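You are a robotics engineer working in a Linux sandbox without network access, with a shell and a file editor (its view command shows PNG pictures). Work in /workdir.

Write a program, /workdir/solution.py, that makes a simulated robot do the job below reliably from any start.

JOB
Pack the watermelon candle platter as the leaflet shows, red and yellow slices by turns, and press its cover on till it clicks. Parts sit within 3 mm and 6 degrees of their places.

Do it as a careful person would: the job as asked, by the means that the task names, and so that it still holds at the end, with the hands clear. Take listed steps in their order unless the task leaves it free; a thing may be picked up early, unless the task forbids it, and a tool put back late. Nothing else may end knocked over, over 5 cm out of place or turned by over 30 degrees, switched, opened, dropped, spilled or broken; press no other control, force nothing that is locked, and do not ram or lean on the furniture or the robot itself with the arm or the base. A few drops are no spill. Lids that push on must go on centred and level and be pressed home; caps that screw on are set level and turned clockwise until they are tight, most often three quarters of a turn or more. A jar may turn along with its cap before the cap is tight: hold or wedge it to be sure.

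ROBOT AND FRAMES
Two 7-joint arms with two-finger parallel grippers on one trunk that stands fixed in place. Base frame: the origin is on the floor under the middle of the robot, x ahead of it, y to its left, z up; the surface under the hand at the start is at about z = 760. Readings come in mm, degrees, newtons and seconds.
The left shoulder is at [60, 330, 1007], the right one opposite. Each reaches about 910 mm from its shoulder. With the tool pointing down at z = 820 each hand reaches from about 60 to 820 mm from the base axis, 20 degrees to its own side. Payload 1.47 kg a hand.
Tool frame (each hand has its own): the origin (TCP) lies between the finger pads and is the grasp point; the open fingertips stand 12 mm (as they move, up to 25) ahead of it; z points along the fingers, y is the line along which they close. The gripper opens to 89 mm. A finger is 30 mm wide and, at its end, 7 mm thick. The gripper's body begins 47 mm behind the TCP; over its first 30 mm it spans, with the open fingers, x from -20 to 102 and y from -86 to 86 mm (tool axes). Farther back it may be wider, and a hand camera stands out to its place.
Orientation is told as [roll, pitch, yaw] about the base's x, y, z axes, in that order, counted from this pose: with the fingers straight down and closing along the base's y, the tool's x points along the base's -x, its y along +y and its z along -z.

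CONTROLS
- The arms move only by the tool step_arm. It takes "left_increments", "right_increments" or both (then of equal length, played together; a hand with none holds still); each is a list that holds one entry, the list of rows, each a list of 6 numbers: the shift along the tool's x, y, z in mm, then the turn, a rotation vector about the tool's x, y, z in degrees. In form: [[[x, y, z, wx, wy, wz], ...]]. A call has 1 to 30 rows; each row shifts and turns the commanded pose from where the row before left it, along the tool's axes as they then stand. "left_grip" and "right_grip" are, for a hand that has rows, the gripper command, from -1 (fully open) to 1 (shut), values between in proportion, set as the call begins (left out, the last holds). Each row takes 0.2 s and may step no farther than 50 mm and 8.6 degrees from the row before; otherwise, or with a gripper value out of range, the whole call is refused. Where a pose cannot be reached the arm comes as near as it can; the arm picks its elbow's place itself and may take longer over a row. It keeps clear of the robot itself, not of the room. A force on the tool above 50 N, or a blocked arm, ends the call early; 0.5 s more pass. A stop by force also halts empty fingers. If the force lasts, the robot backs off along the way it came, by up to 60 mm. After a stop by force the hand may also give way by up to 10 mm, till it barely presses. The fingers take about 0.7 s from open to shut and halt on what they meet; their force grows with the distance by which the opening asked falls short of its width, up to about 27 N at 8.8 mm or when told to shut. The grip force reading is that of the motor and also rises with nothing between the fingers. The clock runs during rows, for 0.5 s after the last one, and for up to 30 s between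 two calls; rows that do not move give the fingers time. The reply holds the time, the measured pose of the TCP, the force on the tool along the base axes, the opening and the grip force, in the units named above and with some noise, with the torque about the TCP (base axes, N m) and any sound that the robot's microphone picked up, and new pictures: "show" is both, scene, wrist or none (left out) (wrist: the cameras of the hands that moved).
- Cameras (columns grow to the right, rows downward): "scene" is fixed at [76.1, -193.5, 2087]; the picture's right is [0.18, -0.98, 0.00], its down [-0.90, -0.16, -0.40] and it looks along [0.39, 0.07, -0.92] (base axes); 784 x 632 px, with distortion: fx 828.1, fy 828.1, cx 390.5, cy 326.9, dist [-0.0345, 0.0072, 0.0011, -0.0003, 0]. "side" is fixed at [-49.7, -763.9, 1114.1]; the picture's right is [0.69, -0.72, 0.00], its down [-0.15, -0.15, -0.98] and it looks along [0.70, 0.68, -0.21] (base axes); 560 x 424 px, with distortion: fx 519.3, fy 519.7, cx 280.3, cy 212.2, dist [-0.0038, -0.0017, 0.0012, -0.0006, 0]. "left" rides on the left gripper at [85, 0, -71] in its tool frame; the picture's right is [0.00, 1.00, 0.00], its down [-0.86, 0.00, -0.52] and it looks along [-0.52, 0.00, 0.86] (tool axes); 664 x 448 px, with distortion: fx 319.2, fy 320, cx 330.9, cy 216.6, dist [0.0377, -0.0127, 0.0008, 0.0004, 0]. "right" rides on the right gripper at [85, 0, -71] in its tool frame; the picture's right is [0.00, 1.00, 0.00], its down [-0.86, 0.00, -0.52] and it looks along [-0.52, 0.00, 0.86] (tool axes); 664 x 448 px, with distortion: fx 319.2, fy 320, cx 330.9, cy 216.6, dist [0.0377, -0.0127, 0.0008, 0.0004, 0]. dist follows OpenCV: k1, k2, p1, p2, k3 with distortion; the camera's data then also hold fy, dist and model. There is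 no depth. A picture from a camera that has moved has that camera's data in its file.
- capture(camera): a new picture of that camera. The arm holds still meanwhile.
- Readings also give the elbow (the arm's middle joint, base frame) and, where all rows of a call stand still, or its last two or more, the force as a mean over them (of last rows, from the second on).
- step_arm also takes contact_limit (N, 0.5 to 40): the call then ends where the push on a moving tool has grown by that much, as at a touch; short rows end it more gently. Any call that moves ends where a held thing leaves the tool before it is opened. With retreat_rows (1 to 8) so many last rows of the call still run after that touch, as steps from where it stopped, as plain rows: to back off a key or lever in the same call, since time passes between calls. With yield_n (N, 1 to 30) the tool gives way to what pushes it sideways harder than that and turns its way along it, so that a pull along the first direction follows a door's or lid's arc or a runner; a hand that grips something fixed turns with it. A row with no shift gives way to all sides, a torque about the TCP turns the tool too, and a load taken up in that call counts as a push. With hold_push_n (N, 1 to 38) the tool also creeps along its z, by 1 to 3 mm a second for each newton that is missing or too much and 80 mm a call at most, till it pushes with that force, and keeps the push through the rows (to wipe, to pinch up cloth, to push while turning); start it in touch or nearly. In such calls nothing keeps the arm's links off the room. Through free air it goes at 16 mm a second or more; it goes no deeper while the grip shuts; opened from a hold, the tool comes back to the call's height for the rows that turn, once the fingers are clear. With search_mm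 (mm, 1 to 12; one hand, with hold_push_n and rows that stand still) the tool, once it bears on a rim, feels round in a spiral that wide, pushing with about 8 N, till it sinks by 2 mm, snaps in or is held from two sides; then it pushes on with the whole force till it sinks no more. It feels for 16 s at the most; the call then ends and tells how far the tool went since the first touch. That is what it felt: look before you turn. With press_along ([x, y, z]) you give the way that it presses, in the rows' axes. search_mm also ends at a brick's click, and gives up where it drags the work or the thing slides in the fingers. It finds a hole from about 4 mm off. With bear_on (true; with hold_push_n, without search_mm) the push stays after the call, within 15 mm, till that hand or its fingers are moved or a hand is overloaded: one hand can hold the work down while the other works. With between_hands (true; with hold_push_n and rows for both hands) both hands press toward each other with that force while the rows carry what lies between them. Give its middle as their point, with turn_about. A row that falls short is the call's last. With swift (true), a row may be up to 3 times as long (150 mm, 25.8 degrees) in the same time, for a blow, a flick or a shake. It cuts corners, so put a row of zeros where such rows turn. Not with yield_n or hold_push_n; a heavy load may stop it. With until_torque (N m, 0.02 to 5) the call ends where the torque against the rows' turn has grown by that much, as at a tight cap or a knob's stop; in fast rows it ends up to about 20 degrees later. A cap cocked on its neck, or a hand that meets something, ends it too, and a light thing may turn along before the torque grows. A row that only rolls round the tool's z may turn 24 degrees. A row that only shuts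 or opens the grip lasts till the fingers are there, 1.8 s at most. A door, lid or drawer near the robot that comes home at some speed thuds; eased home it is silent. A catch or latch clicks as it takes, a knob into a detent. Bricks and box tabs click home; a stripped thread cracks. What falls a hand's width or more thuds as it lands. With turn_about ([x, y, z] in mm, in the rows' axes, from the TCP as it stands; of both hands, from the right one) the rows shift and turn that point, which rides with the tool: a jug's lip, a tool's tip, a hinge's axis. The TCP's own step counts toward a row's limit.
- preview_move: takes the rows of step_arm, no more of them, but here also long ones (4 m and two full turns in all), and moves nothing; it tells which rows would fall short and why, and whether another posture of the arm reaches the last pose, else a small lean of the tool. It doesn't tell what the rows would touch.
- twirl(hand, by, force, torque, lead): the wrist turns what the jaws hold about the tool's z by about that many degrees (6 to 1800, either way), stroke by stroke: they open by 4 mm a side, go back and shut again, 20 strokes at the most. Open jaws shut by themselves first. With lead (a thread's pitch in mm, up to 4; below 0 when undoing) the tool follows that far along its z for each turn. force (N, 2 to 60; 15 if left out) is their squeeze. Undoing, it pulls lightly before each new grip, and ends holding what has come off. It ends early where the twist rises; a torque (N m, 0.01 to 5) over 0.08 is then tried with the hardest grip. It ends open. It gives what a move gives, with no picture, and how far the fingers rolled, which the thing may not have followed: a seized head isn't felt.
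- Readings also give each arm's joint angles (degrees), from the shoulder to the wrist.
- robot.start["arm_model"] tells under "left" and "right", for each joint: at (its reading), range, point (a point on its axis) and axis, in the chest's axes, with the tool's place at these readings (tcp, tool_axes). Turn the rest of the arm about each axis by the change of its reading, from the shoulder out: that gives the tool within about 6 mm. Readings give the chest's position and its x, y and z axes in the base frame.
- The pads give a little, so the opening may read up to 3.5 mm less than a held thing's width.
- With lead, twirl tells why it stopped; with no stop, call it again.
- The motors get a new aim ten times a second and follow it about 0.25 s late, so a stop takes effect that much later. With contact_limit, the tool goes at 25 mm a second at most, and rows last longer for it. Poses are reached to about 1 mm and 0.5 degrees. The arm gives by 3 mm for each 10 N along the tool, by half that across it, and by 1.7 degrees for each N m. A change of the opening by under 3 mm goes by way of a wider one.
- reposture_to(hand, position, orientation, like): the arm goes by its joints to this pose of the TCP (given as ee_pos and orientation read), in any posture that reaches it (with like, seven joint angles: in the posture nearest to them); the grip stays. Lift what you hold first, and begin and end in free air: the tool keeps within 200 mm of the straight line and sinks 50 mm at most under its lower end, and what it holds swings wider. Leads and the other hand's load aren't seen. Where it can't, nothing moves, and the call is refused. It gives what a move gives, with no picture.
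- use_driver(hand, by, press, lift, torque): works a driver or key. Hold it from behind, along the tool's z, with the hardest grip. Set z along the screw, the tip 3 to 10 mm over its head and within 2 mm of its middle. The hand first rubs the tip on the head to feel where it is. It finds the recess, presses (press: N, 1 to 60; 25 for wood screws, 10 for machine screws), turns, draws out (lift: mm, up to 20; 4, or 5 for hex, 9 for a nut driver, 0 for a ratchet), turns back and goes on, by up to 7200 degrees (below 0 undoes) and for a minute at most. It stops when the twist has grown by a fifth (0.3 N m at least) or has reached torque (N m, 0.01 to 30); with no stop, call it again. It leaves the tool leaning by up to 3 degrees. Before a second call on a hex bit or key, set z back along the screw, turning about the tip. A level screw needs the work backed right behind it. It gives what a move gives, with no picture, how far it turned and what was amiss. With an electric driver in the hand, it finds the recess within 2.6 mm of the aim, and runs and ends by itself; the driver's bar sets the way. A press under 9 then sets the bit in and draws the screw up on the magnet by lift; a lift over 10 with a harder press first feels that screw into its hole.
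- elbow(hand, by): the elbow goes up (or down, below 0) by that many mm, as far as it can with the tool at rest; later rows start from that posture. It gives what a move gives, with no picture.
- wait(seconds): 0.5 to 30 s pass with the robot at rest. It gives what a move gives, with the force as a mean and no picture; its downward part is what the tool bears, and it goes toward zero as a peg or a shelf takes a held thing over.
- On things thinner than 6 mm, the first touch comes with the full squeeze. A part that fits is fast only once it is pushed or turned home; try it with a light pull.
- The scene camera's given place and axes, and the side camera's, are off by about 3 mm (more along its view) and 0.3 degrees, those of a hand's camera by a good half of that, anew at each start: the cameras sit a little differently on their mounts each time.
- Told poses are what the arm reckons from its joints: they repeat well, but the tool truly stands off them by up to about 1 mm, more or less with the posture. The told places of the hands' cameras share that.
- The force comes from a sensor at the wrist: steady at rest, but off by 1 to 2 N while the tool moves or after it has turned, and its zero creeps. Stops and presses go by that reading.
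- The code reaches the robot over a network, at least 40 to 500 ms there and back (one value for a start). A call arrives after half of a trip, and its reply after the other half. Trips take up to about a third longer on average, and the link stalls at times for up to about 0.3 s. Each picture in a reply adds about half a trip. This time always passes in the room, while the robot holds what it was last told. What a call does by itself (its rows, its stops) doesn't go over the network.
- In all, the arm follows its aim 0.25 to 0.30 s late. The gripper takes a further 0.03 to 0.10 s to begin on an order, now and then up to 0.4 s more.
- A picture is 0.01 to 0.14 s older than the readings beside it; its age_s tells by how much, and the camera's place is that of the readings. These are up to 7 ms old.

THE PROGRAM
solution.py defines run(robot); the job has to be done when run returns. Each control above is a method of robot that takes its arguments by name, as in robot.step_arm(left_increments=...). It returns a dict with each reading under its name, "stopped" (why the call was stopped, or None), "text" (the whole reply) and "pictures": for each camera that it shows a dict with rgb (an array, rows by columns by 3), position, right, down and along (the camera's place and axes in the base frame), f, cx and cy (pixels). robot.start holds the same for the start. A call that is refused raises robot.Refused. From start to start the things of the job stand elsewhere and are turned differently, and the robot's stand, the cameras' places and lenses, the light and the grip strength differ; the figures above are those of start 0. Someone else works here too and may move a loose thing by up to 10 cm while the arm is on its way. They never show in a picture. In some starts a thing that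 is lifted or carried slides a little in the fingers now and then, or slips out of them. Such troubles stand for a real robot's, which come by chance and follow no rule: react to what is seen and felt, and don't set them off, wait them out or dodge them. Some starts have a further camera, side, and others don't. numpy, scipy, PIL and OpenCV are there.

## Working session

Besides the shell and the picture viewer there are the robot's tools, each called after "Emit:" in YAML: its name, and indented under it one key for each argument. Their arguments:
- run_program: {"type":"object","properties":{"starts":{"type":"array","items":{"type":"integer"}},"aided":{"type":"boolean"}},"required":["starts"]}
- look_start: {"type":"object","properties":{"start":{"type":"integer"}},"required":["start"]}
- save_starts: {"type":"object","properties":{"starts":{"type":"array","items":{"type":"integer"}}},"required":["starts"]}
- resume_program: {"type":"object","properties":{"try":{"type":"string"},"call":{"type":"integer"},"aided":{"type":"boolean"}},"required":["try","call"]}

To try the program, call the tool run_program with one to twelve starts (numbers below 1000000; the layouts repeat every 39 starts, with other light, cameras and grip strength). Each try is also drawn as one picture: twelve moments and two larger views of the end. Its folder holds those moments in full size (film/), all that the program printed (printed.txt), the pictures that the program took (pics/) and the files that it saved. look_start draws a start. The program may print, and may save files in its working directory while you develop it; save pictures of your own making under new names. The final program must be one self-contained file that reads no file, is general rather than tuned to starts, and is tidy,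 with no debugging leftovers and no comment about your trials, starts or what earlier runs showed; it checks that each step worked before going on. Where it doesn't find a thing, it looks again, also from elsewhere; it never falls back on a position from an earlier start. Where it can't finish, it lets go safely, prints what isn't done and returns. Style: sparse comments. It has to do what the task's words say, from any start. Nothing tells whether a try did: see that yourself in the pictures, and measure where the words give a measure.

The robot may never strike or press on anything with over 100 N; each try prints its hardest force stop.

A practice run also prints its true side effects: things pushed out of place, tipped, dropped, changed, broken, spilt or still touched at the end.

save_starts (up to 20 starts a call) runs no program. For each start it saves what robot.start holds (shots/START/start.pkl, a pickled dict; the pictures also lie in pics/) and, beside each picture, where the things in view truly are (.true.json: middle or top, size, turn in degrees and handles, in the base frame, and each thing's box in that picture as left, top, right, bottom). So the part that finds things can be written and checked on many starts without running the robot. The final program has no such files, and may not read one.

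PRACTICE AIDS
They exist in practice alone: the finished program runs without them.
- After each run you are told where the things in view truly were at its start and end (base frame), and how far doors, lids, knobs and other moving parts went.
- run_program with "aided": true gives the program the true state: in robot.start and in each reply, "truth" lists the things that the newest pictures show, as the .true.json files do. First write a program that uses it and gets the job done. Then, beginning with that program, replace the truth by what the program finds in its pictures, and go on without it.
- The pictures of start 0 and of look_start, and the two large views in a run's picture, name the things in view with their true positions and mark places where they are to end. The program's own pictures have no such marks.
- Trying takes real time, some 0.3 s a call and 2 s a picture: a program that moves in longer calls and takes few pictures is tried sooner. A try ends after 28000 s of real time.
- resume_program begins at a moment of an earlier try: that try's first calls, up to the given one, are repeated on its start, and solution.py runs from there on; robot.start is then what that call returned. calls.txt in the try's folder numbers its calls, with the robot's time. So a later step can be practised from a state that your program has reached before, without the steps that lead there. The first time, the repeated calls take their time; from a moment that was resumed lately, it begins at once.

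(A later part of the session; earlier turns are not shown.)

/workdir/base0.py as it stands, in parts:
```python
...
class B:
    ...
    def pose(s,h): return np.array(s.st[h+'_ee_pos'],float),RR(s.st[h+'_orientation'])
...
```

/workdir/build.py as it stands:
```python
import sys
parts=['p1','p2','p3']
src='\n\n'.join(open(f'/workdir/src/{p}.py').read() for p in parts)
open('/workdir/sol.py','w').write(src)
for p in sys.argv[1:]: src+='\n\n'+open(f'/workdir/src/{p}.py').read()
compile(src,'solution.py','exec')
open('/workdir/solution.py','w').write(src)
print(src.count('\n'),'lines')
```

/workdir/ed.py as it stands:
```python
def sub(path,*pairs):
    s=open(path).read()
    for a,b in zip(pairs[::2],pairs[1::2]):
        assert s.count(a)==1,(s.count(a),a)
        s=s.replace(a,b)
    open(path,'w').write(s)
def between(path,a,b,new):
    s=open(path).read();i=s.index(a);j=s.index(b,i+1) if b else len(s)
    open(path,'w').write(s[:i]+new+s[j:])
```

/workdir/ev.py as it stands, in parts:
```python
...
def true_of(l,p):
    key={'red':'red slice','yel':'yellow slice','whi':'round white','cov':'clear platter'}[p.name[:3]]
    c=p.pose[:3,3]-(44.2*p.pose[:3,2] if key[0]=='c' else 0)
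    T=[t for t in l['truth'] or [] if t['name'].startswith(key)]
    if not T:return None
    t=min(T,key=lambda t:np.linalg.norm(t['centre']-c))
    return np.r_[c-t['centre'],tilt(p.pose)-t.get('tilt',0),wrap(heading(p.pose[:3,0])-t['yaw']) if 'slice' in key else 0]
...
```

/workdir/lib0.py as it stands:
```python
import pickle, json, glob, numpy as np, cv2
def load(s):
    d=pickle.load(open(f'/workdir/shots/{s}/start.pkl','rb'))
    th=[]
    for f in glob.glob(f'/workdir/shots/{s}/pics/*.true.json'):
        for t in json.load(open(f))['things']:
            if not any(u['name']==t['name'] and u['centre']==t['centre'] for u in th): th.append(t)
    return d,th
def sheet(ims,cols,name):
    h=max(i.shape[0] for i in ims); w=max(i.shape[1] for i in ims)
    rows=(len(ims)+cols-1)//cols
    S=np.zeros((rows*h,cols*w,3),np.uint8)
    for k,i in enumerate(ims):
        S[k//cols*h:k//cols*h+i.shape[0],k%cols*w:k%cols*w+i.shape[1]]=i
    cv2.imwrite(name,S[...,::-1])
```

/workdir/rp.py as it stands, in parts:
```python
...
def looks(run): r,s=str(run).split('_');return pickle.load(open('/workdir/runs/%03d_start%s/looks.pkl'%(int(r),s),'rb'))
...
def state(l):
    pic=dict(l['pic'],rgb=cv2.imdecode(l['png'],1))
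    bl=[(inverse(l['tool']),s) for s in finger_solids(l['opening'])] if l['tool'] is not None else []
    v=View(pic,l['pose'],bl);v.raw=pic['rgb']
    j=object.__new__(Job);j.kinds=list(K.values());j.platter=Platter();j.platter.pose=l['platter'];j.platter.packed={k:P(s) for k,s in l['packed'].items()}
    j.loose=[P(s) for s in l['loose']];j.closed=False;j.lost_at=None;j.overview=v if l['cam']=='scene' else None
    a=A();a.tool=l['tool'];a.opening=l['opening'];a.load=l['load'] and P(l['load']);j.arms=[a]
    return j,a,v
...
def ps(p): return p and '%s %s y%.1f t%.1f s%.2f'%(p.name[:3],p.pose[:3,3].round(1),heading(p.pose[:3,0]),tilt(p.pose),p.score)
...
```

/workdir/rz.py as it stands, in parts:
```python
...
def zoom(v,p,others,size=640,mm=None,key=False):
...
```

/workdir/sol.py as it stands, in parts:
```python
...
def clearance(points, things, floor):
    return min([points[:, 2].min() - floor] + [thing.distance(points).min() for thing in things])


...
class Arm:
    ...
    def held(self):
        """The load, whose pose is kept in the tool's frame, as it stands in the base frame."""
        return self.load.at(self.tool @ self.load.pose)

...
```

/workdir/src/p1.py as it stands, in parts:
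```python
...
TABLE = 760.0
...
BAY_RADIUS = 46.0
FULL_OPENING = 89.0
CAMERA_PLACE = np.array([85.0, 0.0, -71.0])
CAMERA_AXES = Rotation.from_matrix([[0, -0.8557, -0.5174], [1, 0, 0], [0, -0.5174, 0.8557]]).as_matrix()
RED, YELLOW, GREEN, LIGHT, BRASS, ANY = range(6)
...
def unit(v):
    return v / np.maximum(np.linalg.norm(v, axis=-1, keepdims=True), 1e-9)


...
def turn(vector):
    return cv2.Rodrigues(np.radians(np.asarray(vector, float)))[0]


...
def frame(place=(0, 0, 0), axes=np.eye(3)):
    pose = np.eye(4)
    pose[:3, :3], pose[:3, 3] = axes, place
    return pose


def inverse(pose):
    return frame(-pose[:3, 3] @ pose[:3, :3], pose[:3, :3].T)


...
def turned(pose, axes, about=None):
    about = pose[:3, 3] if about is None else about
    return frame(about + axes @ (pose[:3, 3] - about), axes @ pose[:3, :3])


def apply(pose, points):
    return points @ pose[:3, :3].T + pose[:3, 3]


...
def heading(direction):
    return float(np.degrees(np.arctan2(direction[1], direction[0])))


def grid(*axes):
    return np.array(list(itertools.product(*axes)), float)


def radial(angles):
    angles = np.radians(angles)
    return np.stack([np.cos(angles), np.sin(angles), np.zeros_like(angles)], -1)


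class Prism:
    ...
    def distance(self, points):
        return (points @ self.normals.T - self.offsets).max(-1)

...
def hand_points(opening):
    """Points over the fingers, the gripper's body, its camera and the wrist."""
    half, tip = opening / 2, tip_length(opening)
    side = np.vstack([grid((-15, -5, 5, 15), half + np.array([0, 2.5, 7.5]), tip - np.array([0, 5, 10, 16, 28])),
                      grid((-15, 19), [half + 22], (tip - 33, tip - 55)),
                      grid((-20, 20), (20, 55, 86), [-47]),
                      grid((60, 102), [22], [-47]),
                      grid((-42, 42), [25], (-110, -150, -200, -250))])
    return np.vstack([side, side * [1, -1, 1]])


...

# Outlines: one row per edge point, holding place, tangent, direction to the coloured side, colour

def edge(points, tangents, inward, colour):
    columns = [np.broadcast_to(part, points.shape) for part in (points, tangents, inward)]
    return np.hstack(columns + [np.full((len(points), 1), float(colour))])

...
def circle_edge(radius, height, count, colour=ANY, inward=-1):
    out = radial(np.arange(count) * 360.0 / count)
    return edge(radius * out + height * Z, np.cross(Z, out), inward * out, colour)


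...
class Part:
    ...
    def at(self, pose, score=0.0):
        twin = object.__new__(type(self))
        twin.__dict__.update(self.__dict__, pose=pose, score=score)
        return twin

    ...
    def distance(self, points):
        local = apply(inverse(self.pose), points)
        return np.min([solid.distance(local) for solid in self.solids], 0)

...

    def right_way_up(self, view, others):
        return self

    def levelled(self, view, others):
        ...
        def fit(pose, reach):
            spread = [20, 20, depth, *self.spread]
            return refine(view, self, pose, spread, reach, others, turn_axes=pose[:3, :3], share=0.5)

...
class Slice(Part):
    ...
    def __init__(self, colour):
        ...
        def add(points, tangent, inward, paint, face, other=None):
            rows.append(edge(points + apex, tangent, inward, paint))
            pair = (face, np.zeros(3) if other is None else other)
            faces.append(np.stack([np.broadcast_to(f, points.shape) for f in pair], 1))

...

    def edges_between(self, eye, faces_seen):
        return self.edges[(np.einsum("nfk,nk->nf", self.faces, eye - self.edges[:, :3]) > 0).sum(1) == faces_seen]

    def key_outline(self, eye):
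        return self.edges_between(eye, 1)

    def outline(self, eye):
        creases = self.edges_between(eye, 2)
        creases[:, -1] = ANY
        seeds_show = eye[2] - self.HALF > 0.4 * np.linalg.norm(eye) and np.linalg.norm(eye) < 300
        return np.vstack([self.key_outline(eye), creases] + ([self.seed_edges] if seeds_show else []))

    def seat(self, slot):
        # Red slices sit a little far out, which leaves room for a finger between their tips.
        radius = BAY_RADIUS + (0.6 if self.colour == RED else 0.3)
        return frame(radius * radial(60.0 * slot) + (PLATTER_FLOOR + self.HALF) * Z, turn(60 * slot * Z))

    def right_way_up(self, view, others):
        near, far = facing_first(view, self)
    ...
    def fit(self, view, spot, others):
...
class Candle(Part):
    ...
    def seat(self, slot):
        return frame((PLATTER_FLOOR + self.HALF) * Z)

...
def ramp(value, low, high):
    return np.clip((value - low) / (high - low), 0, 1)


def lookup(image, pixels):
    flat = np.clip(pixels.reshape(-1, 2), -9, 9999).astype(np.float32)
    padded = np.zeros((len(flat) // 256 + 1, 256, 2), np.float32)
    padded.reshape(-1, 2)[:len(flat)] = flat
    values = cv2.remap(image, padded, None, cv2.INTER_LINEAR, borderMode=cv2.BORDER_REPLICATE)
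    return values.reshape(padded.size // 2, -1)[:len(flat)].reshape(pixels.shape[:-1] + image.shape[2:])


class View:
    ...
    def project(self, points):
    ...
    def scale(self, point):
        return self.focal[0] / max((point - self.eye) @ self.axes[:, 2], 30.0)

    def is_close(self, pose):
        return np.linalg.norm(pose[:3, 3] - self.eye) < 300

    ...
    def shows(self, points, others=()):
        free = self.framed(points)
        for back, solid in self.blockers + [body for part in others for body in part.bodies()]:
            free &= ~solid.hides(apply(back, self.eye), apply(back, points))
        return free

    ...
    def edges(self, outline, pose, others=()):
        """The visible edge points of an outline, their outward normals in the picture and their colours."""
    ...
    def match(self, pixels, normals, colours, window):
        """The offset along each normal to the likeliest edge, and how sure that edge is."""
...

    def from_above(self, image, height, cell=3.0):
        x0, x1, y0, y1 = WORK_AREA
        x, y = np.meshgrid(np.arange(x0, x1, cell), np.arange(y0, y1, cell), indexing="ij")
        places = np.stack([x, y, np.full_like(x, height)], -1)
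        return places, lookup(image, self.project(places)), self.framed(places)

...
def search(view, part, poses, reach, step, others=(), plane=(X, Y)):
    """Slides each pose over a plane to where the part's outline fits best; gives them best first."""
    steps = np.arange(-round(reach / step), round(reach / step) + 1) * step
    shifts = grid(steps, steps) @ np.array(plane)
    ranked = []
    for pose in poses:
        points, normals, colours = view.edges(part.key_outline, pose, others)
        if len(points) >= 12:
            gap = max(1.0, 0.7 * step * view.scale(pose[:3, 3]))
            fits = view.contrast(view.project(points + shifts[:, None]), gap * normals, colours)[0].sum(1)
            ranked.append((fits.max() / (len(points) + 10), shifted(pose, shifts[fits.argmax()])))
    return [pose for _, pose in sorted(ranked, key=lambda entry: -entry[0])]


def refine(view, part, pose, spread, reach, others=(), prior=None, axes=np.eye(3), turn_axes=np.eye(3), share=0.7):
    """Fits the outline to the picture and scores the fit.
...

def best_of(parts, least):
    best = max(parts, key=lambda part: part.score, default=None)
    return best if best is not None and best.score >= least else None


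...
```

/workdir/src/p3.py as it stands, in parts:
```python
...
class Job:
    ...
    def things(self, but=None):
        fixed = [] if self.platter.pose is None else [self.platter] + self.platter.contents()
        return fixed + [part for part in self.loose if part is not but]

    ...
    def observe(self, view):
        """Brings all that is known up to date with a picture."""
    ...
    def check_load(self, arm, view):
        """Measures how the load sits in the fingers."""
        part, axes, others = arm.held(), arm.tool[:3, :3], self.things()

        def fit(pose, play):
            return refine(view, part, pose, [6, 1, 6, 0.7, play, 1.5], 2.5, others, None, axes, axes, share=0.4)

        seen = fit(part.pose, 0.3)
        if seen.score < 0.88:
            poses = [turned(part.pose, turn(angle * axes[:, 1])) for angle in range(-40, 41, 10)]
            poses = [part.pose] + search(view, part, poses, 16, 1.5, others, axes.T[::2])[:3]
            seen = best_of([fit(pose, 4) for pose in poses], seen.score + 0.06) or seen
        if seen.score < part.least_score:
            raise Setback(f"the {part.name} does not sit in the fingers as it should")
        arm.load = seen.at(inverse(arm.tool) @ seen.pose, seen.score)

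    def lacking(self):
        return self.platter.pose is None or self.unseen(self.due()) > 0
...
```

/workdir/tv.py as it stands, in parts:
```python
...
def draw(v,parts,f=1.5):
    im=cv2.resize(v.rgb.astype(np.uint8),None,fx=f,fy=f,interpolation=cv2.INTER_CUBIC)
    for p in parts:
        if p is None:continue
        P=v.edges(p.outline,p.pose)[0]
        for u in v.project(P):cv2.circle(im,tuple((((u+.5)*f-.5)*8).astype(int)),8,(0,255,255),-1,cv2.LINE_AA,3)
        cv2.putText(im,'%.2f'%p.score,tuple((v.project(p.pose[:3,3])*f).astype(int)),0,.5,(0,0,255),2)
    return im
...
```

```bash
cd /workdir && export OMP_NUM_THREADS=1 OPENBLAS_NUM_THREADS=1 && ./lg 10_77 112 121 125 '^   (loose|truth)|^LOOK'; ./lg 10_77 146 152 125 '^   (loose|truth|packed)|^LOOK'; ./lg 10_4 87 94 125 '^   (loose|truth|packed)|^LOOK'; python3 ev.py 10_77 10_4 | grep held | cut -c1-150; python3 rp.py 10_77 35,45,46,56 1
```

```text
  #112 step r n16 [723.9, 30.5, 863.2] [0.3, 42.0, -119.0] F [-0.3, -0.5, -0.5] w 44.1 q [ 42.  24. -73.] t 198.1 
LOAD yellow slice shift [-0.3  0.   0. ] turn [-0.   0.  -0.1] s0.99
   packed 3 [ 0.3  0.1 -0.  -0.   0.   0.6] s0.81 | 1 [ 0.2  0.2  0.   0.  -0.  -0.1] s0.99 | 5 [ 0.1  0.5  0.  -0.   0.   0.
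  #113 step r n2 [723.6, 31.4, 854.7] [0.3, 42.0, -119.0] F [-0.2, -0.1, -0.4] w 44.1 q [ 44.  24. -75.] t 199.5 
  #114 step r n6 [724.1, 31.7, 829.2] [0.3, 42.0, -119.1] F [-0.3, 0.5, -0.4] w 44.1 q [ 45.  22. -77.] t 201.4 
  #115 step r n6 [719.1, 33.7, 827.8] [0.3, 42.0, -119.0] F [-0.1, -0.1, -0.7] w 44.1 q [ 46.  21. -77.] t 203.2 
LOAD yellow slice shift [ 0.2 -0.  -0.2] turn [-0.1 -0.   0. ] s0.93
   packed 3 [ 0.3  0.2 -0.  -0.   0.   0.6] s0.79 | 1 [ 0.2  0.2 -0.  -0.   0.  -0.3] s0.86 | 5 [ 0.1  0.5  0.  -0.   0.   0.
  #116 step r n11 [718.9, 35.5, 818.9] [0.2, 41.9, -119.1] F [-0.1, 0.9, 1.1] w 44.1 q [ 46.  20. -78.] t 206.3 ["stopped in 
  #117 step r n5 [718.1, 34.2, 828.8] [0.3, 42.0, -119.0] F [-0.3, 0.4, -0.4] w 44.1 q [ 46.  21. -77.] t 207.9 
LOAD yellow slice shift [ 0.1 -0.  -0.1] turn [-0. -0. -0.] s0.94
   packed 3 [ 0.3  0.1 -0.  -0.   0.   0.5] s0.80 | 1 [ 0.3  0.2  0.  -0.   0.  -0.4] s0.91 | 5 [ 0.1  0.5  0.  -0.   0.   0.
  #118 step r n11 [719.3, 35.0, 819.0] [0.2, 42.1, -119.0] F [1.3, 0.2, 0.6] w 44.1 q [ 46.  20. -78.] t 211.1 ["stopped in r
  #119 step r n5 [718.3, 33.4, 828.3] [0.3, 42.1, -118.9] F [0.3, -0.2, -0.6] w 44.1 q [ 46.  20. -78.] t 212.7 
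LOAD yellow slice shift [ 0.  -0.1 -0.1] turn [ 0.1 -0.   0.1] s0.96
   packed 3 [ 0.3  0.1 -0.  -0.   0.   0.4] s0.80 | 1 [ 0.3  0.1  0.   0.  -0.  -0.3] s0.86 | 5 [ 0.1  0.5  0.  -0.   0.   0.
  #120 step r n10 [719.1, 34.8, 819.3] [0.2, 42.1, -119.0] F [0.7, 0.8, 0.7] w 44.1 q [ 46.  20. -78.] t 215.7 ["stopped in r
  #121 step r n5 [718.5, 33.8, 828.7] [0.3, 42.1, -118.9] F [0.1, 0.0, -0.7] w 44.1 q [ 45.  20. -77.] t 217.3 
LOAD yellow slice shift [-0.1  0.   0.1] turn [ 0. -0. -0.] s0.95
   packed 3 [ 0.3  0.1  0.  -0.   0.   0.5] s0.80 | 1 [ 0.4  0.   0.   0.  -0.  -0.2] s0.92 | 5 [ 0.1  0.5  0.  -0.   0.   0.
  #146 step r n2 [723.4, 30.6, 860.6] [-0.3, 38.2, -119.4] F [0.3, -1.0, -1.3] w 44.1 q [ 55.  34. -74.] t 269.7 
  #147 step r n6 [723.9, 30.7, 835.3] [-0.4, 38.1, -119.4] F [-0.4, 0.2, 0.0] w 44.1 q [ 58.  33. -77.] t 271.5 
  #148 step r n6 [718.7, 33.9, 834.4] [-0.4, 38.1, -119.4] F [-0.2, 0.0, -0.2] w 44.1 q [ 58.  32. -78.] t 273.4 
LOAD yellow slice shift [-1.   0.1  0.3] turn [-0.   0.   0.4] s0.87
  #149 step r n9 [718.8, 33.4, 826.6] [0.0, 37.7, -118.6] F [-0.3, -1.1, 0.3] w 44.1 q [ 58.  32. -78.] t 276.3 ["stopped in 
  #150 step r n5 [718.3, 33.7, 836.2] [0.0, 37.7, -118.6] F [-0.3, -0.1, -1.0] w 44.1 q [ 57.  33. -77.] t 277.9 
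LOAD yellow slice shift [-0.7  0.   0.5] turn [0.  0.1 0.3] s0.88
  #151 step r n10 [719.1, 34.7, 828.4] [0.5, 38.0, -117.7] F [0.5, 0.3, 0.8] w 44.1 q [ 58.  32. -79.] t 280.6 ["stopped in r
  #152 step r n5 [718.4, 34.6, 837.1] [0.5, 38.0, -117.7] F [0.3, 0.5, -0.5] w 44.1 q [ 57.  32. -78.] t 282.3 
LOAD yellow slice shift [ 0.4 -0.  -0.3] turn [ 0.1  0.1 -0. ] s0.87
  #87 step l n2 [682.5, -29.6, 859.8] [-0.8, 29.4, -176.0] F [-0.7, 0.9, -0.1] w 44.1 q [-3. 31. 44.] t 155.5 
  #88 step l n6 [682.8, -29.7, 835.3] [-0.7, 29.4, -176.0] F [-0.1, -0.1, -1.2] w 44.1 q [-2. 29. 45.] t 157.3 
  #89 step l n6 [682.7, -35.9, 835.0] [-0.7, 29.8, -175.9] F [0.1, 0.0, -0.9] w 44.1 q [-2. 29. 45.] t 159.1 
LOAD yellow slice shift [-1.4 -0.3  0.7] turn [ 0.4  0.1 -0.3] s0.87
  #90 step l n9 [683.7, -36.0, 827.1] [-0.7, 29.7, -176.0] F [-0.5, -0.5, -0.3] w 44.1 q [-2. 28. 45.] t 161.8 ["stopped in r
  #91 step l n5 [683.9, -35.4, 838.0] [-0.7, 29.8, -175.9] F [0.1, 0.0, -0.7] w 44.1 q [-2. 29. 45.] t 163.4 
LOAD yellow slice shift [-1.3 -0.3  0.8] turn [ 0.4  0.1 -0.2] s0.86
  #92 step l n10 [684.1, -35.4, 827.8] [-0.3, 29.4, -176.6] F [-1.0, -0.3, -0.2] w 44.1 q [-1. 28. 43.] t 166.4 ["stopped in 
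  #93 step l n5 [683.9, -35.6, 838.8] [0.1, 29.7, -176.4] F [0.0, 0.4, -0.2] w 44.1 q [-1. 28. 43.] t 168.0 
LOAD yellow slice shift [ 0.1  0.1 -0. ] turn [-0.   0.2 -0.2] s0.86
  #94 step l n11 [684.0, -35.2, 827.3] [0.1, 28.9, -176.4] F [-0.8, -0.7, -1.4] w 44.1 q [ 0. 28. 42.] t 171.3 ["stopped in r
10_77 44 ('held', 'slice', 'near') [-0.4 -0.5  0.8  7.9  0. ] s0.90
10_77 45 ('held', 'slice', 'near') [-1.2 -1.4 -1.  -7.6 -0.3] s0.87
10_77 46 ('held', 'slice', 'near') [-0.7 -2.1 -1.1 -6.6 -1. ] s0.88
10_77 47 ('held', 'slice', 'near') [-1.4 -2.  -0.7 -7.9 -0.3] s0.87
10_77 48 ('held', 'slice', 'near') [-1.4 -1.2 -1.  -7.9 -0.4] s0.87
10_77 49 ('held', 'slice', 'near') [-1.1 -2.  -1.4 -7.8 -0.4] s0.87
10_77 50 ('held', 'slice', 'near') [-1.5 -1.4 -1.2 -7.8 -1.1] s0.86
10_77 58 ('held', 'slice', 'near') [-1.2 -0.5 -0.3 -3.5 -0.1] s0.91
10_77 59 ('held', 'slice', 'near') [-1.3 -0.4 -1.2 -3.6 -0.2] s0.90
10_77 60 ('held', 'slice', 'near') [-0.4 -0.8 -1.1 -3.6  0.5] s0.87
10_77 61 ('held', 'slice', 'near') [-0.5 -0.6 -0.5 -3.5 -0.5] s0.83
10_4 5 ('held', 'slice', 'near') [ 1.2  0.1  2.1 -4.8 -0.2] s0.86
10_4 6 ('held', 'slice', 'near') [ 0.2  0.2  1.4 -3.3 -0.1] s0.96
10_4 26 ('held', 'slice', 'near') [ 0.5  0.4  0.7 -3.3 -0.4] s0.92
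10_4 57 ('held', 'cover', 'near') [-2.8 -2.  -2.8 -3.6  0. ] s0.87
10_4 58 ('held', 'cover', 'near') [-4.7 -2.9 -2.8 -2.7  0. ] s0.93
('held', 'candle', 'near') 4 mean [ 0.1 -0.2 -0.2 -0.1  0. ] sd [0.4 0.2 0.5 0.6 0. ] score [0.81 0.83 0.89]
('held', 'cover', 'near') 6 mean [-1.8 -0.8 -1.9 -1.3  0. ] sd [1.8 1.4 0.9 1.5 0. ] score [0.86 0.86 0.91]
('held', 'slice', 'near') 56 mean [-0.3 -0.2 -0.3 -1.4 -0.1] sd [0.7 0.7 1.  2.9 0.4] score [0.78 0.85 0.91]
```

View /workdir/v/a.png

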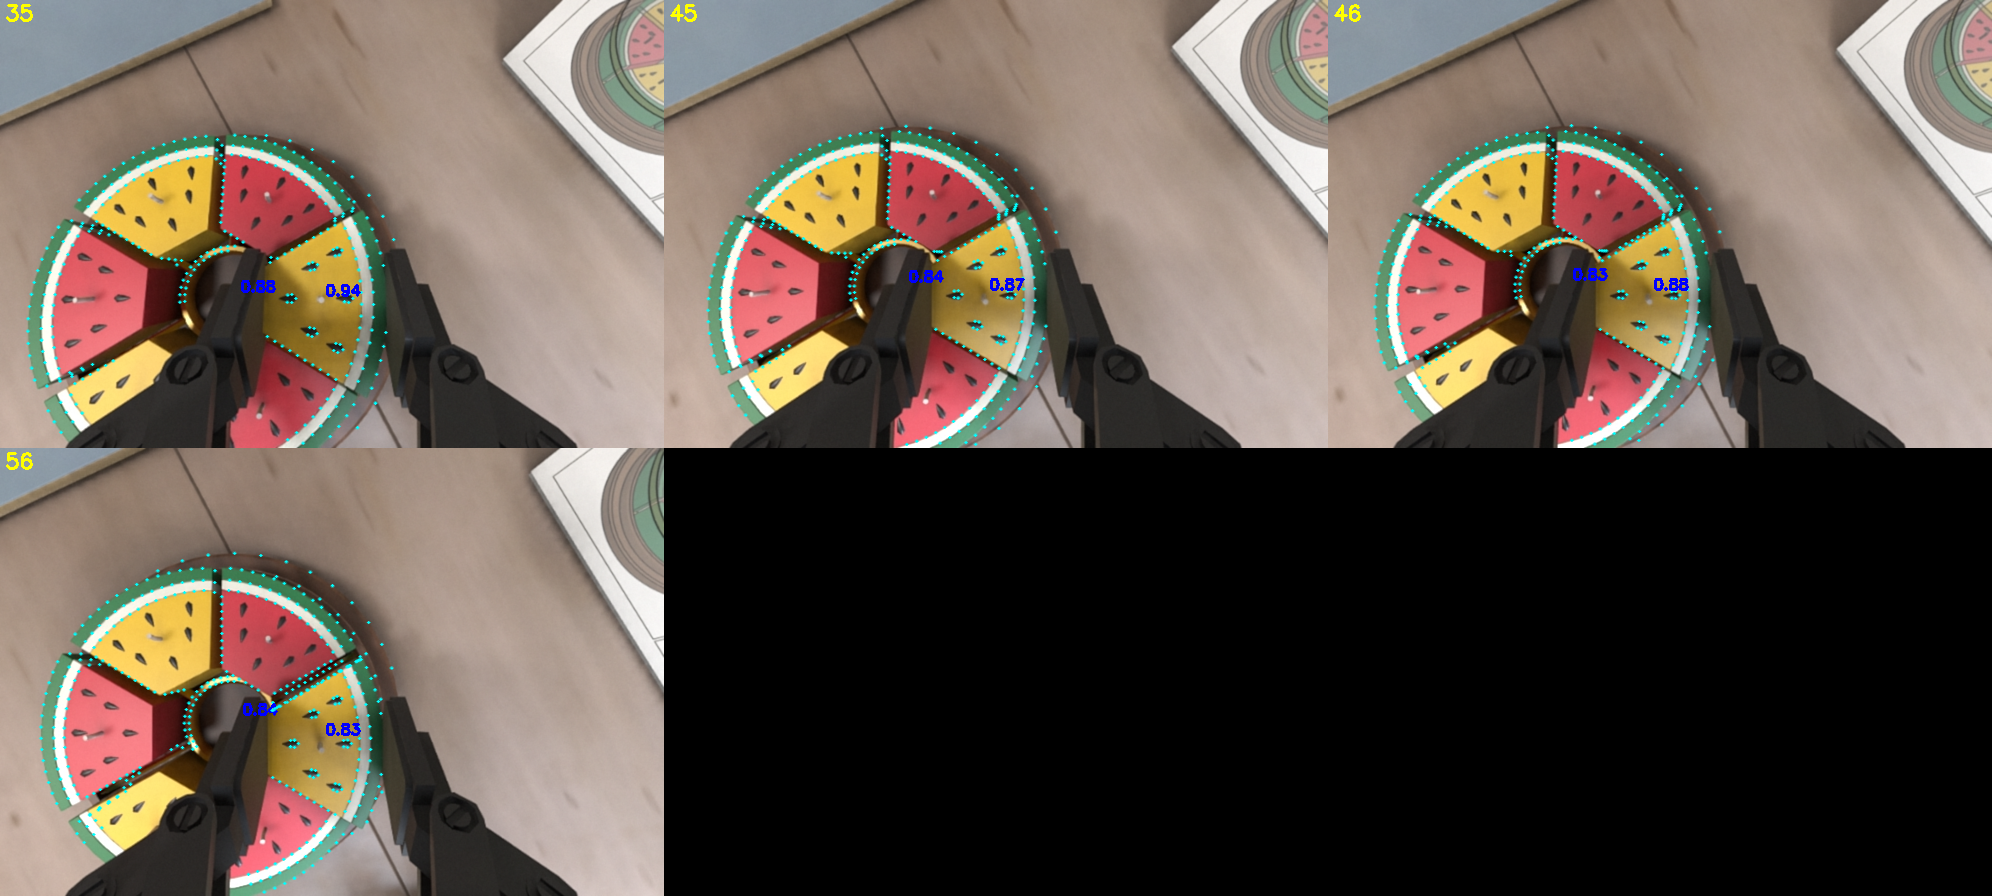

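```bash
cd /workdir && export OMP_NUM_THREADS=1 OPENBLAS_NUM_THREADS=1 && cat > t9.py <<'EOF'
from rz import *
A_=[];B=[]
for r,i in (('10_77',44),('10_77',56),('10_4',4),('10_4',26)):
    j,a,v=state(looks(r)[i]);p=a.held();ax=a.tool[:3,:3];o=j.things()
    t=refine(v,p,p.pose,[6,1,6,.7,.3,1.5],2.5,o,None,ax,ax,share=.4)
    j.check_load(a,v);print(ps(p),ps(t),ps(a.held()),a.load.score)
    A_.append(zoom(v,t,o,500,85));B.append(zoom(v,a.held(),o,500,85))
sheet(A_+B,4,'v/a.png')
l=looks('10_77')[35];j,a,v=state(l);j.check_load(a,v);j.observe(v)
for h in (12,8,6,4,2,0):
    T=j.platter.pose@a.load.seat(0)@frame(h*Z)@inverse(a.load.pose)
    G=grid(np.arange(-15,15.1,1),np.r_[-29.5,-22,22,29.5,-25,25],23.8-np.arange(0,42));H=apply(T,G)
    d=np.min([t.distance(H) for t in j.things()],0);print(h,round(clearance(apply(T,hand_points(44)),j.things(),TABLE),2),d.min().round(2),G[d.argmin()])
EOF
python3 t9.py
```

```text
yel [728.   38.2 839.5] y-29.3 t0.3 s0.00 yel [728.1  38.4 839.1] y-29.1 t0.5 s0.84 yel [727.6  37.5 839.8] y-29.0 t7.9 s0.00 0.897673362322282
yel [723.   42.5 803.7] y-27.5 t0.3 s0.00 yel [723.1  42.4 803.8] y-27.3 t1.0 s0.71 yel [722.8  41.7 803.1] y-27.4 t3.2 s0.00 0.8349238878629599
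red [ 698.7 -130.1  838.9] y-85.4 t0.3 s0.00 red [ 699.  -130.7  838.3] y-84.5 t0.6 s0.85 red [ 699.8 -130.2  840.7] y-84.2 t2.6 s0.00 0.9301536972125173
yel [686.6 -30.  840.2] y94.7 t0.2 s0.00 yel [685.5 -30.6 840.7] y94.6 t0.7 s0.92 yel [685.5 -30.6 840.7] y94.6 t0.7 s0.00 0.9174884689312939
12 3.48 2.58 [-15.  -25.    9.8]
8 1.18 0.86 [-15.  -25.    6.8]
6 1.18 -0.29 [-15.  -25.    4.8]
4 1.18 -0.86 [-15.  -25.    3.8]
2 1.18 -2.01 [-15.  -25.    1.8]
0 -0.3 -2.58 [-15.  -25.    0.8]
```

View /workdir/v/a.png

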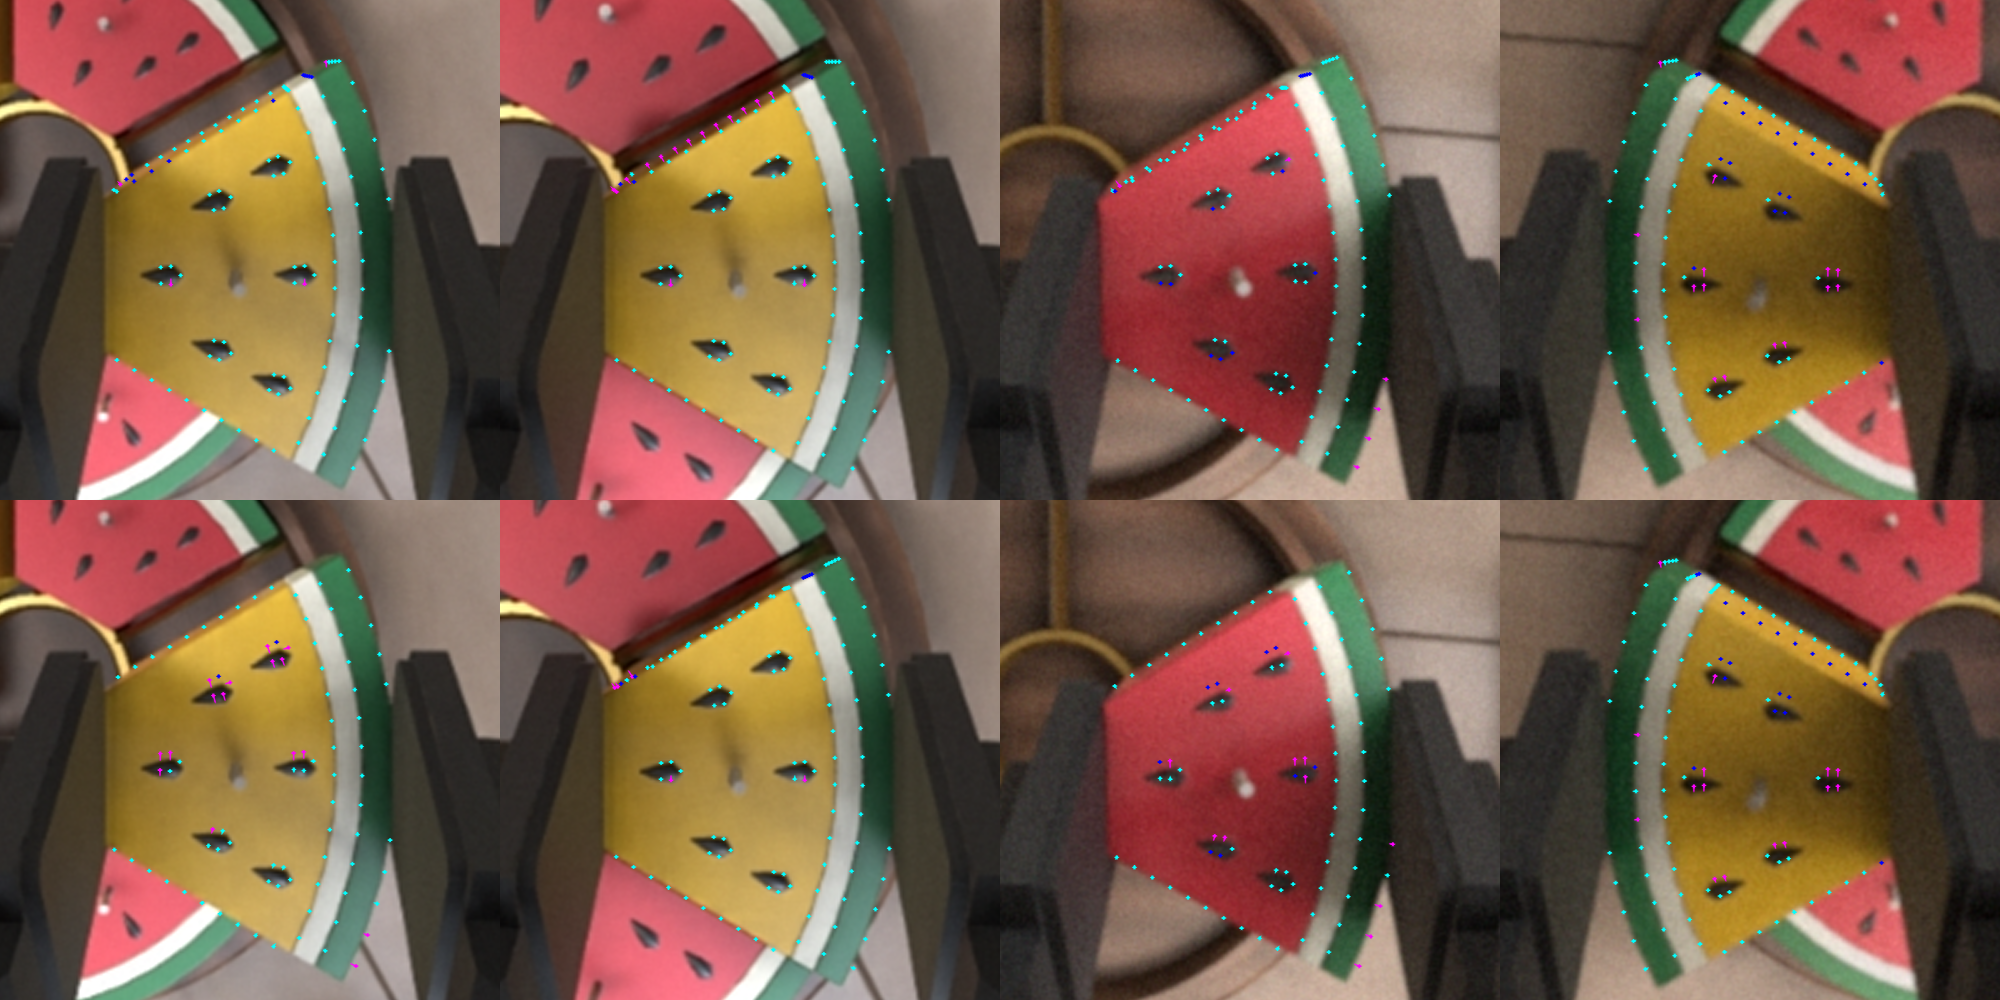

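```bash
cd /workdir && export OMP_NUM_THREADS=1 OPENBLAS_NUM_THREADS=1 && cat > e1.py <<'EOF'
from ed import *
P='src/p1.py'
sub(P,'''    side = np.vstack([grid((-15, -5, 5, 15), half + np.array([0, 2.5, 7.5]), tip - np.array([0, 5, 10, 16, 28])),
''','''    thickness = half + np.array([0, 2.6, 7.5])
    side = np.vstack([grid((-15, 15), thickness, tip - np.arange(0, 33, 2)),
                      grid(range(-13, 14, 2), thickness, [tip]),
''')
between(P,'    def edges_between(','    def seat(self, slot):\n        # Red','''    def edges_between(self, eye, faces_seen):
        facing = np.einsum("nfk,nk->nf", self.faces, unit(eye - self.edges[:, :3]))
        # From close by, the two edges of a face seen almost edge-on are easily taken for each other.
        edge_on = ((facing > -0.02) & (facing < 0.12)).any(1) & (np.linalg.norm(eye) < CLOSE)
        return self.edges[((facing > 0).sum(1) == faces_seen) & ~edge_on]

    def key_outline(self, eye):
        return self.edges_between(eye, 1)

    def marks(self, eye):
        return self.seed_edges if eye[2] - self.HALF > 0.4 * np.linalg.norm(eye) else NO_EDGES

    def outline(self, eye):
        creases = self.edges_between(eye, 2)
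        creases[:, -1] = ANY
        return np.vstack([self.key_outline(eye), creases, self.marks(eye) if np.linalg.norm(eye) < CLOSE else NO_EDGES])

''')
sub(P,'FULL_OPENING = 89.0\n','FULL_OPENING = 89.0\nCLOSE = 300.0\n','self.eye) < 300','self.eye) < CLOSE',
'''direction to the coloured side, colour
''','''direction to the coloured side, colour

NO_EDGES = np.zeros((0, 10))

''',
'''    def right_way_up(self, view, others):
        return self
''','''    def marks(self, eye):
        """Fine edges that tell a close fit from a near miss."""
        return NO_EDGES

    def right_way_up(self, view, others):
        return self
''',
'''    def outline(self, eye):
        hem = circle_edge(79.3, self.FOOT + 0.3, 90)
        return np.vstack([self.key_outline(eye), circle_edge(78.3, self.ROOF, 90),
                          hem[hem[:, :2] @ eye[:2] > 85 ** 2]])
''','''    def marks(self, eye):
        hem = circle_edge(79.3, self.FOOT + 0.3, 90)
        return np.vstack([circle_edge(78.3, self.ROOF, 90), hem[hem[:, :2] @ eye[:2] > 85 ** 2]])

    def outline(self, eye):
        return np.vstack([self.key_outline(eye), self.marks(eye)])
''')
between(P,'''    points, normals, colours = view.edges(part.key_outline, pose, others)
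    if len(points) < 12:
        return part.at(pose)
    slack''','def best_of','''    found = view.confirms(part.key_outline, pose, others)
    score = found.sum() / max(len(found), 16, share * len(part.key_outline(apply(inverse(pose), view.eye))))
    marks = view.confirms(part.marks, pose, others) if view.is_close(pose) else []
    return part.at(pose, float(score * (0.8 + 0.2 * marks.mean() if len(marks) else 1)))


''')
sub(P,'''    def from_above(''','''    def confirms(self, outline, pose, others):
        """How well the picture bears out each visible point of an outline, 0 to 1."""
        points, normals, colours = self.edges(outline, pose, others)
        if not len(points):
            return np.zeros(0)
        slack = np.clip(0.5 * self.scale(pose[:3, 3]), 0.8, 1.15)
        offsets, sure = self.match(self.project(points), normals, colours, 3 * slack)
        return sure * ramp(abs(offsets), 2 * slack, slack)

    def from_above(''')
P='src/p3.py'
between(P,'        def fit(pose, play):\n','        if seen.score < part.least','''        def fit(pose, play):
            return refine(view, part, pose, [6, 1, 6, 0.5, play, 1], 2, others, None, axes, axes, share=0.4)

        def swung(angles):
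            pads = apply(arm.tool, 15 * Z)
            return [turned(part.pose, turn(angle * axes[:, 1]), pads) for angle in angles]

        seen = fit(part.pose, 0.3)
        fits = [fit(pose, 4) for pose in swung((0, -4, 4))]
        if not best_of(fits, 0.9):
            fits += [fit(pose, 4) for pose in search(view, part, swung(range(-40, 41, 5)), 16, 1, others, axes.T[::2])[:4]]
        seen = best_of(fits, seen.score + 0.025) or seen
''')
EOF
python3 e1.py; python3 build.py dev; cat > eh.py <<'EOF'
# held-part accuracy, chaining estimates from look to look as on the robot
from ev import *
R={}
for r in sys.argv[1:]:
    prev=None
    for i,l in enumerate(looks(r)):
        if not l['load']:prev=None;continue
        j,a,v=state(l)
        if prev:a.load=prev
        try:j.check_load(a,v)
        except Setback as e:print(r,i,e)
        prev=a.load;p=a.held();e=true_of(l,p)
        if e is None:continue
        R.setdefault(p.name.split()[-1],[]).append(np.r_[e,a.load.score])
        if np.linalg.norm(e[:3])>2.6 or abs(e[3])>2 or abs(e[4])>2:print(r,i,p.name,e.round(1),'s%.2f'%a.load.score)
for k,e in R.items():e=np.array(e);print(k,len(e),'mean',e[:,:5].mean(0).round(1),'sd',e[:,:5].std(0).round(2),'score',np.percentile(e[:,5],[0,10,50]).round(2))
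EOF
(python3 eh.py 10_4 10_77 10_42 10_45 >o1.txt & python3 eh.py 10_56 10_62 10_71 9_1 9_2 9_16 > o2.txt; wait; cat o1.txt o2.txt)
```

```text
1485 lines
10_4 4 red slice [ 0.  -0.3  0.2 -2.6  0.1] s0.92
10_4 6 red slice [1.6 0.4 2.5 1.9 0.5] s0.93
10_4 7 red slice [2.  0.6 2.1 2.9 0.5] s0.91
10_4 8 red slice [ 1.4 -0.1  2.4  2.8  0.4] s0.93
10_4 57 cover [-7.6 -2.7 -4.1  1.7  0. ] s0.80
10_4 58 cover [-6.7 -2.5 -2.8  0.7  0. ] s0.85
10_4 59 cover [-7.9 -2.  -3.1  4.   0. ] s0.86
10_4 60 cover [-5.3 -1.9 -2.1  5.1  0. ] s0.87
10_42 45 cover [ 0.5  1.  -0.8 -2.3  0. ] s0.92
10_45 38 cover [-4.1  0.3 -2.6  3.6  0. ] s0.92
slice 80 mean [-0.   0.1 -0.   0.2 -0. ] sd [0.63 0.42 0.72 0.68 0.37] score [0.71 0.84 0.92]
candle 10 mean [ 0.3  0.  -0.1  0.6  0. ] sd [0.83 0.27 0.85 0.43 0.  ] score [0.82 0.83 0.91]
cover 10 mean [-3.  -0.6 -2.   1.   0. ] sd [3.54 1.43 1.06 2.4  0.  ] score [0.8  0.84 0.91]
9_16 47 white candle [ 2.7  0.9 -1.3  1.   0. ] s0.79
9_16 52 white candle [ 3.1  1.4 -0.4  0.8  0. ] s0.74
slice 80 mean [0.  0.  0.1 0.1 0.1] sd [0.57 0.62 0.38 0.35 0.48] score [0.69 0.79 0.94]
candle 16 mean [0.6 0.3 0.1 0.1 0. ] sd [1.11 0.75 0.6  0.76 0.  ] score [0.74 0.81 0.91]
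cover 12 mean [-0.   0.4 -0.9  0.5  0. ] sd [0.44 0.35 0.5  0.43 0.  ] score [0.88 0.89 0.91]
```

```bash
cd /workdir && export OMP_NUM_THREADS=1 OPENBLAS_NUM_THREADS=1 && cat > t9.py <<'EOF'
from rz import *
from ev import true_of
ims=[]
for r,i in (('10_4',56),('10_4',57),('10_45',38),('10_4',57),('10_45',38),('10_4',7)):
    l=looks(r)[i];j,a,v=state(l)
    if a.load:p=a.held()
    else:j.observe(v);p=j.loose[-1]
    print(r,i,true_of(l,p),[t['tilt'] for t in l['truth'] if 'clear' in t['name']])
    if i==7:j.check_load(a,v);ims.append(cv2.resize(zoom(v,a.held(),j.things(),664,100)[108:-108],(664,448)));continue
    if len(ims)>=3:
        g=cv2.createCLAHE(4,(6,6)).apply(cv2.cvtColor(v.rgb.astype(np.uint8),cv2.COLOR_RGB2GRAY));ims.append(np.dstack([g]*3))
    else:ims.append(draw(v,[p],1))
sheet(ims,3,'v/a.png')
EOF
python3 t9.py
```

```text
10_4 56 [-2.68 -1.94 -1.82  4.23  0.  ] [0]
10_4 57 [-2.39 -2.3  -2.7  -3.72  0.  ] [4]
10_45 38 [-0.29  0.94 -1.49  0.22  0.  ] [0]
10_4 57 [-2.39 -2.3  -2.7  -3.72  0.  ] [4]
10_45 38 [-0.29  0.94 -1.49  0.22  0.  ] [0]
10_4 7 [ 0.62  0.3   1.22 -2.95 -0.05] [0]
```

View /workdir/v/a.png

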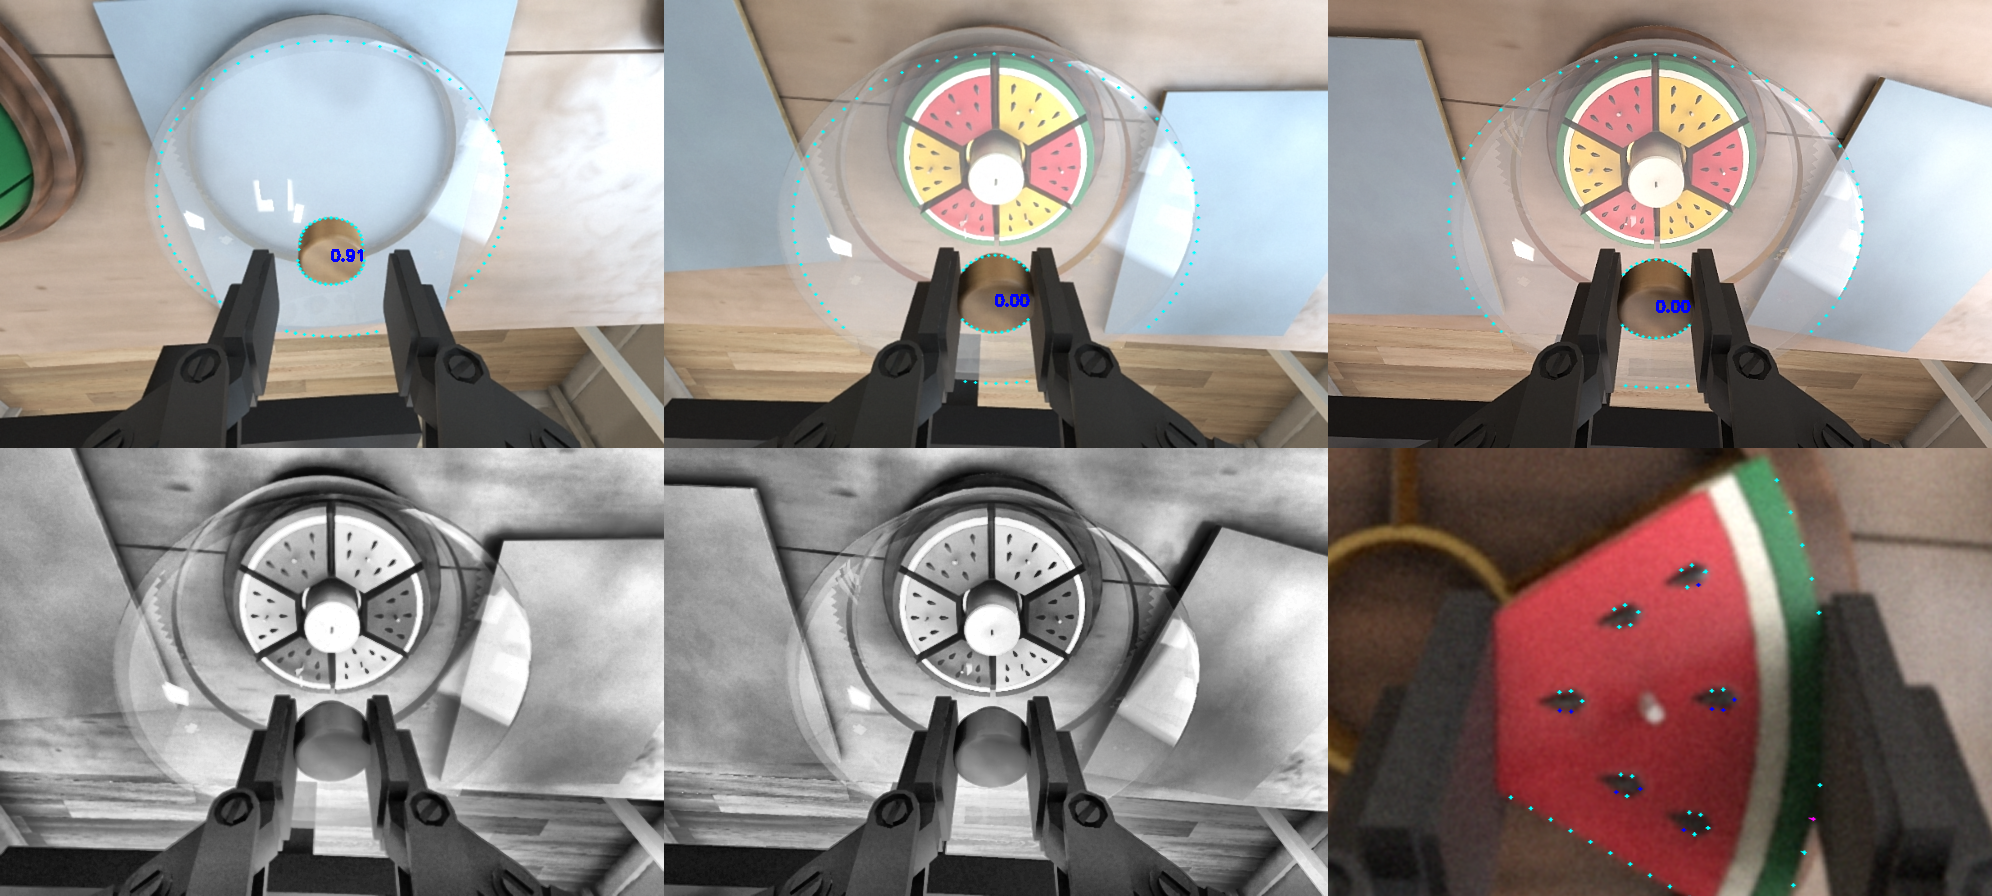

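```bash
cd /workdir && export OMP_NUM_THREADS=1 OPENBLAS_NUM_THREADS=1 && python3 - <<'EOF'
from ed import *
sub('src/p1.py','pair = (face, np.zeros(3) if other is None else other)','pair = (face, -face if other is None else other)')
EOF
grep -n "pair = " src/p1.py; cat > t9.py <<'EOF'
from rz import *
from ev import true_of
rs=np.arange(68,84,.25);zs=np.r_[np.arange(-92,-72,.5),np.arange(-32,-14,.5)]
acc={}
for r in '10_45 10_56 10_62 10_71 10_42 10_77 9_1 9_2 9_16'.split():
  for i,l in enumerate(looks(r)):
    if not(l['load'] and l['load'][0]=='cover'):continue
    j,a,v=state(l);p=a.held();e=true_of(l,p)
    if np.linalg.norm(e[:2])>1.2 or abs(e[3])>1:continue
    h=heading(apply(inverse(p.pose),v.eye))
    for k,an in enumerate((np.arange(-40,41,4.),np.r_[np.arange(50,90,4.),-np.arange(50,90,4.)],np.r_[np.arange(90,140,4.),-np.arange(90,140,4.)])):
        o=radial(h+an);Q=apply(p.pose,rs[None,:,None,None]*o+zs[:,None,None,None]*Z)
        U=v.project(Q);n=unit(v.project(Q+.1*o@p.pose[:3,:3].T)-U);ok=v.shows(Q.reshape(-1,3)).reshape(Q.shape[:3])
        d=lookup(v.light,U-n)-lookup(v.light,U+n);d=d/(abs(d)+.03)
        acc.setdefault(k,[]).append((d*ok).sum(-1)/(ok.sum(-1)+1))
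ims=[]
for k in acc:
    m=np.mean(acc[k],0);im=cv2.resize(np.clip(128+220*m,0,255).astype(np.uint8),None,fx=8,fy=8,interpolation=0);im=np.dstack([im]*3)
    for x in range(68,84,2):cv2.putText(im,'|%d'%x,((x-68)*32,330),0,.45,(0,0,255),1)
    for q in range(0,len(zs),4):cv2.putText(im,'%d'%zs[q],(0,q*8+9),0,.45,(0,0,255),1)
    ims.append(im)
print(len(acc[0]));sheet(ims,3,'v/a.png')
EOF
python3 t9.py
```

```text
320:            pair = (face, -face if other is None else other)
14
```

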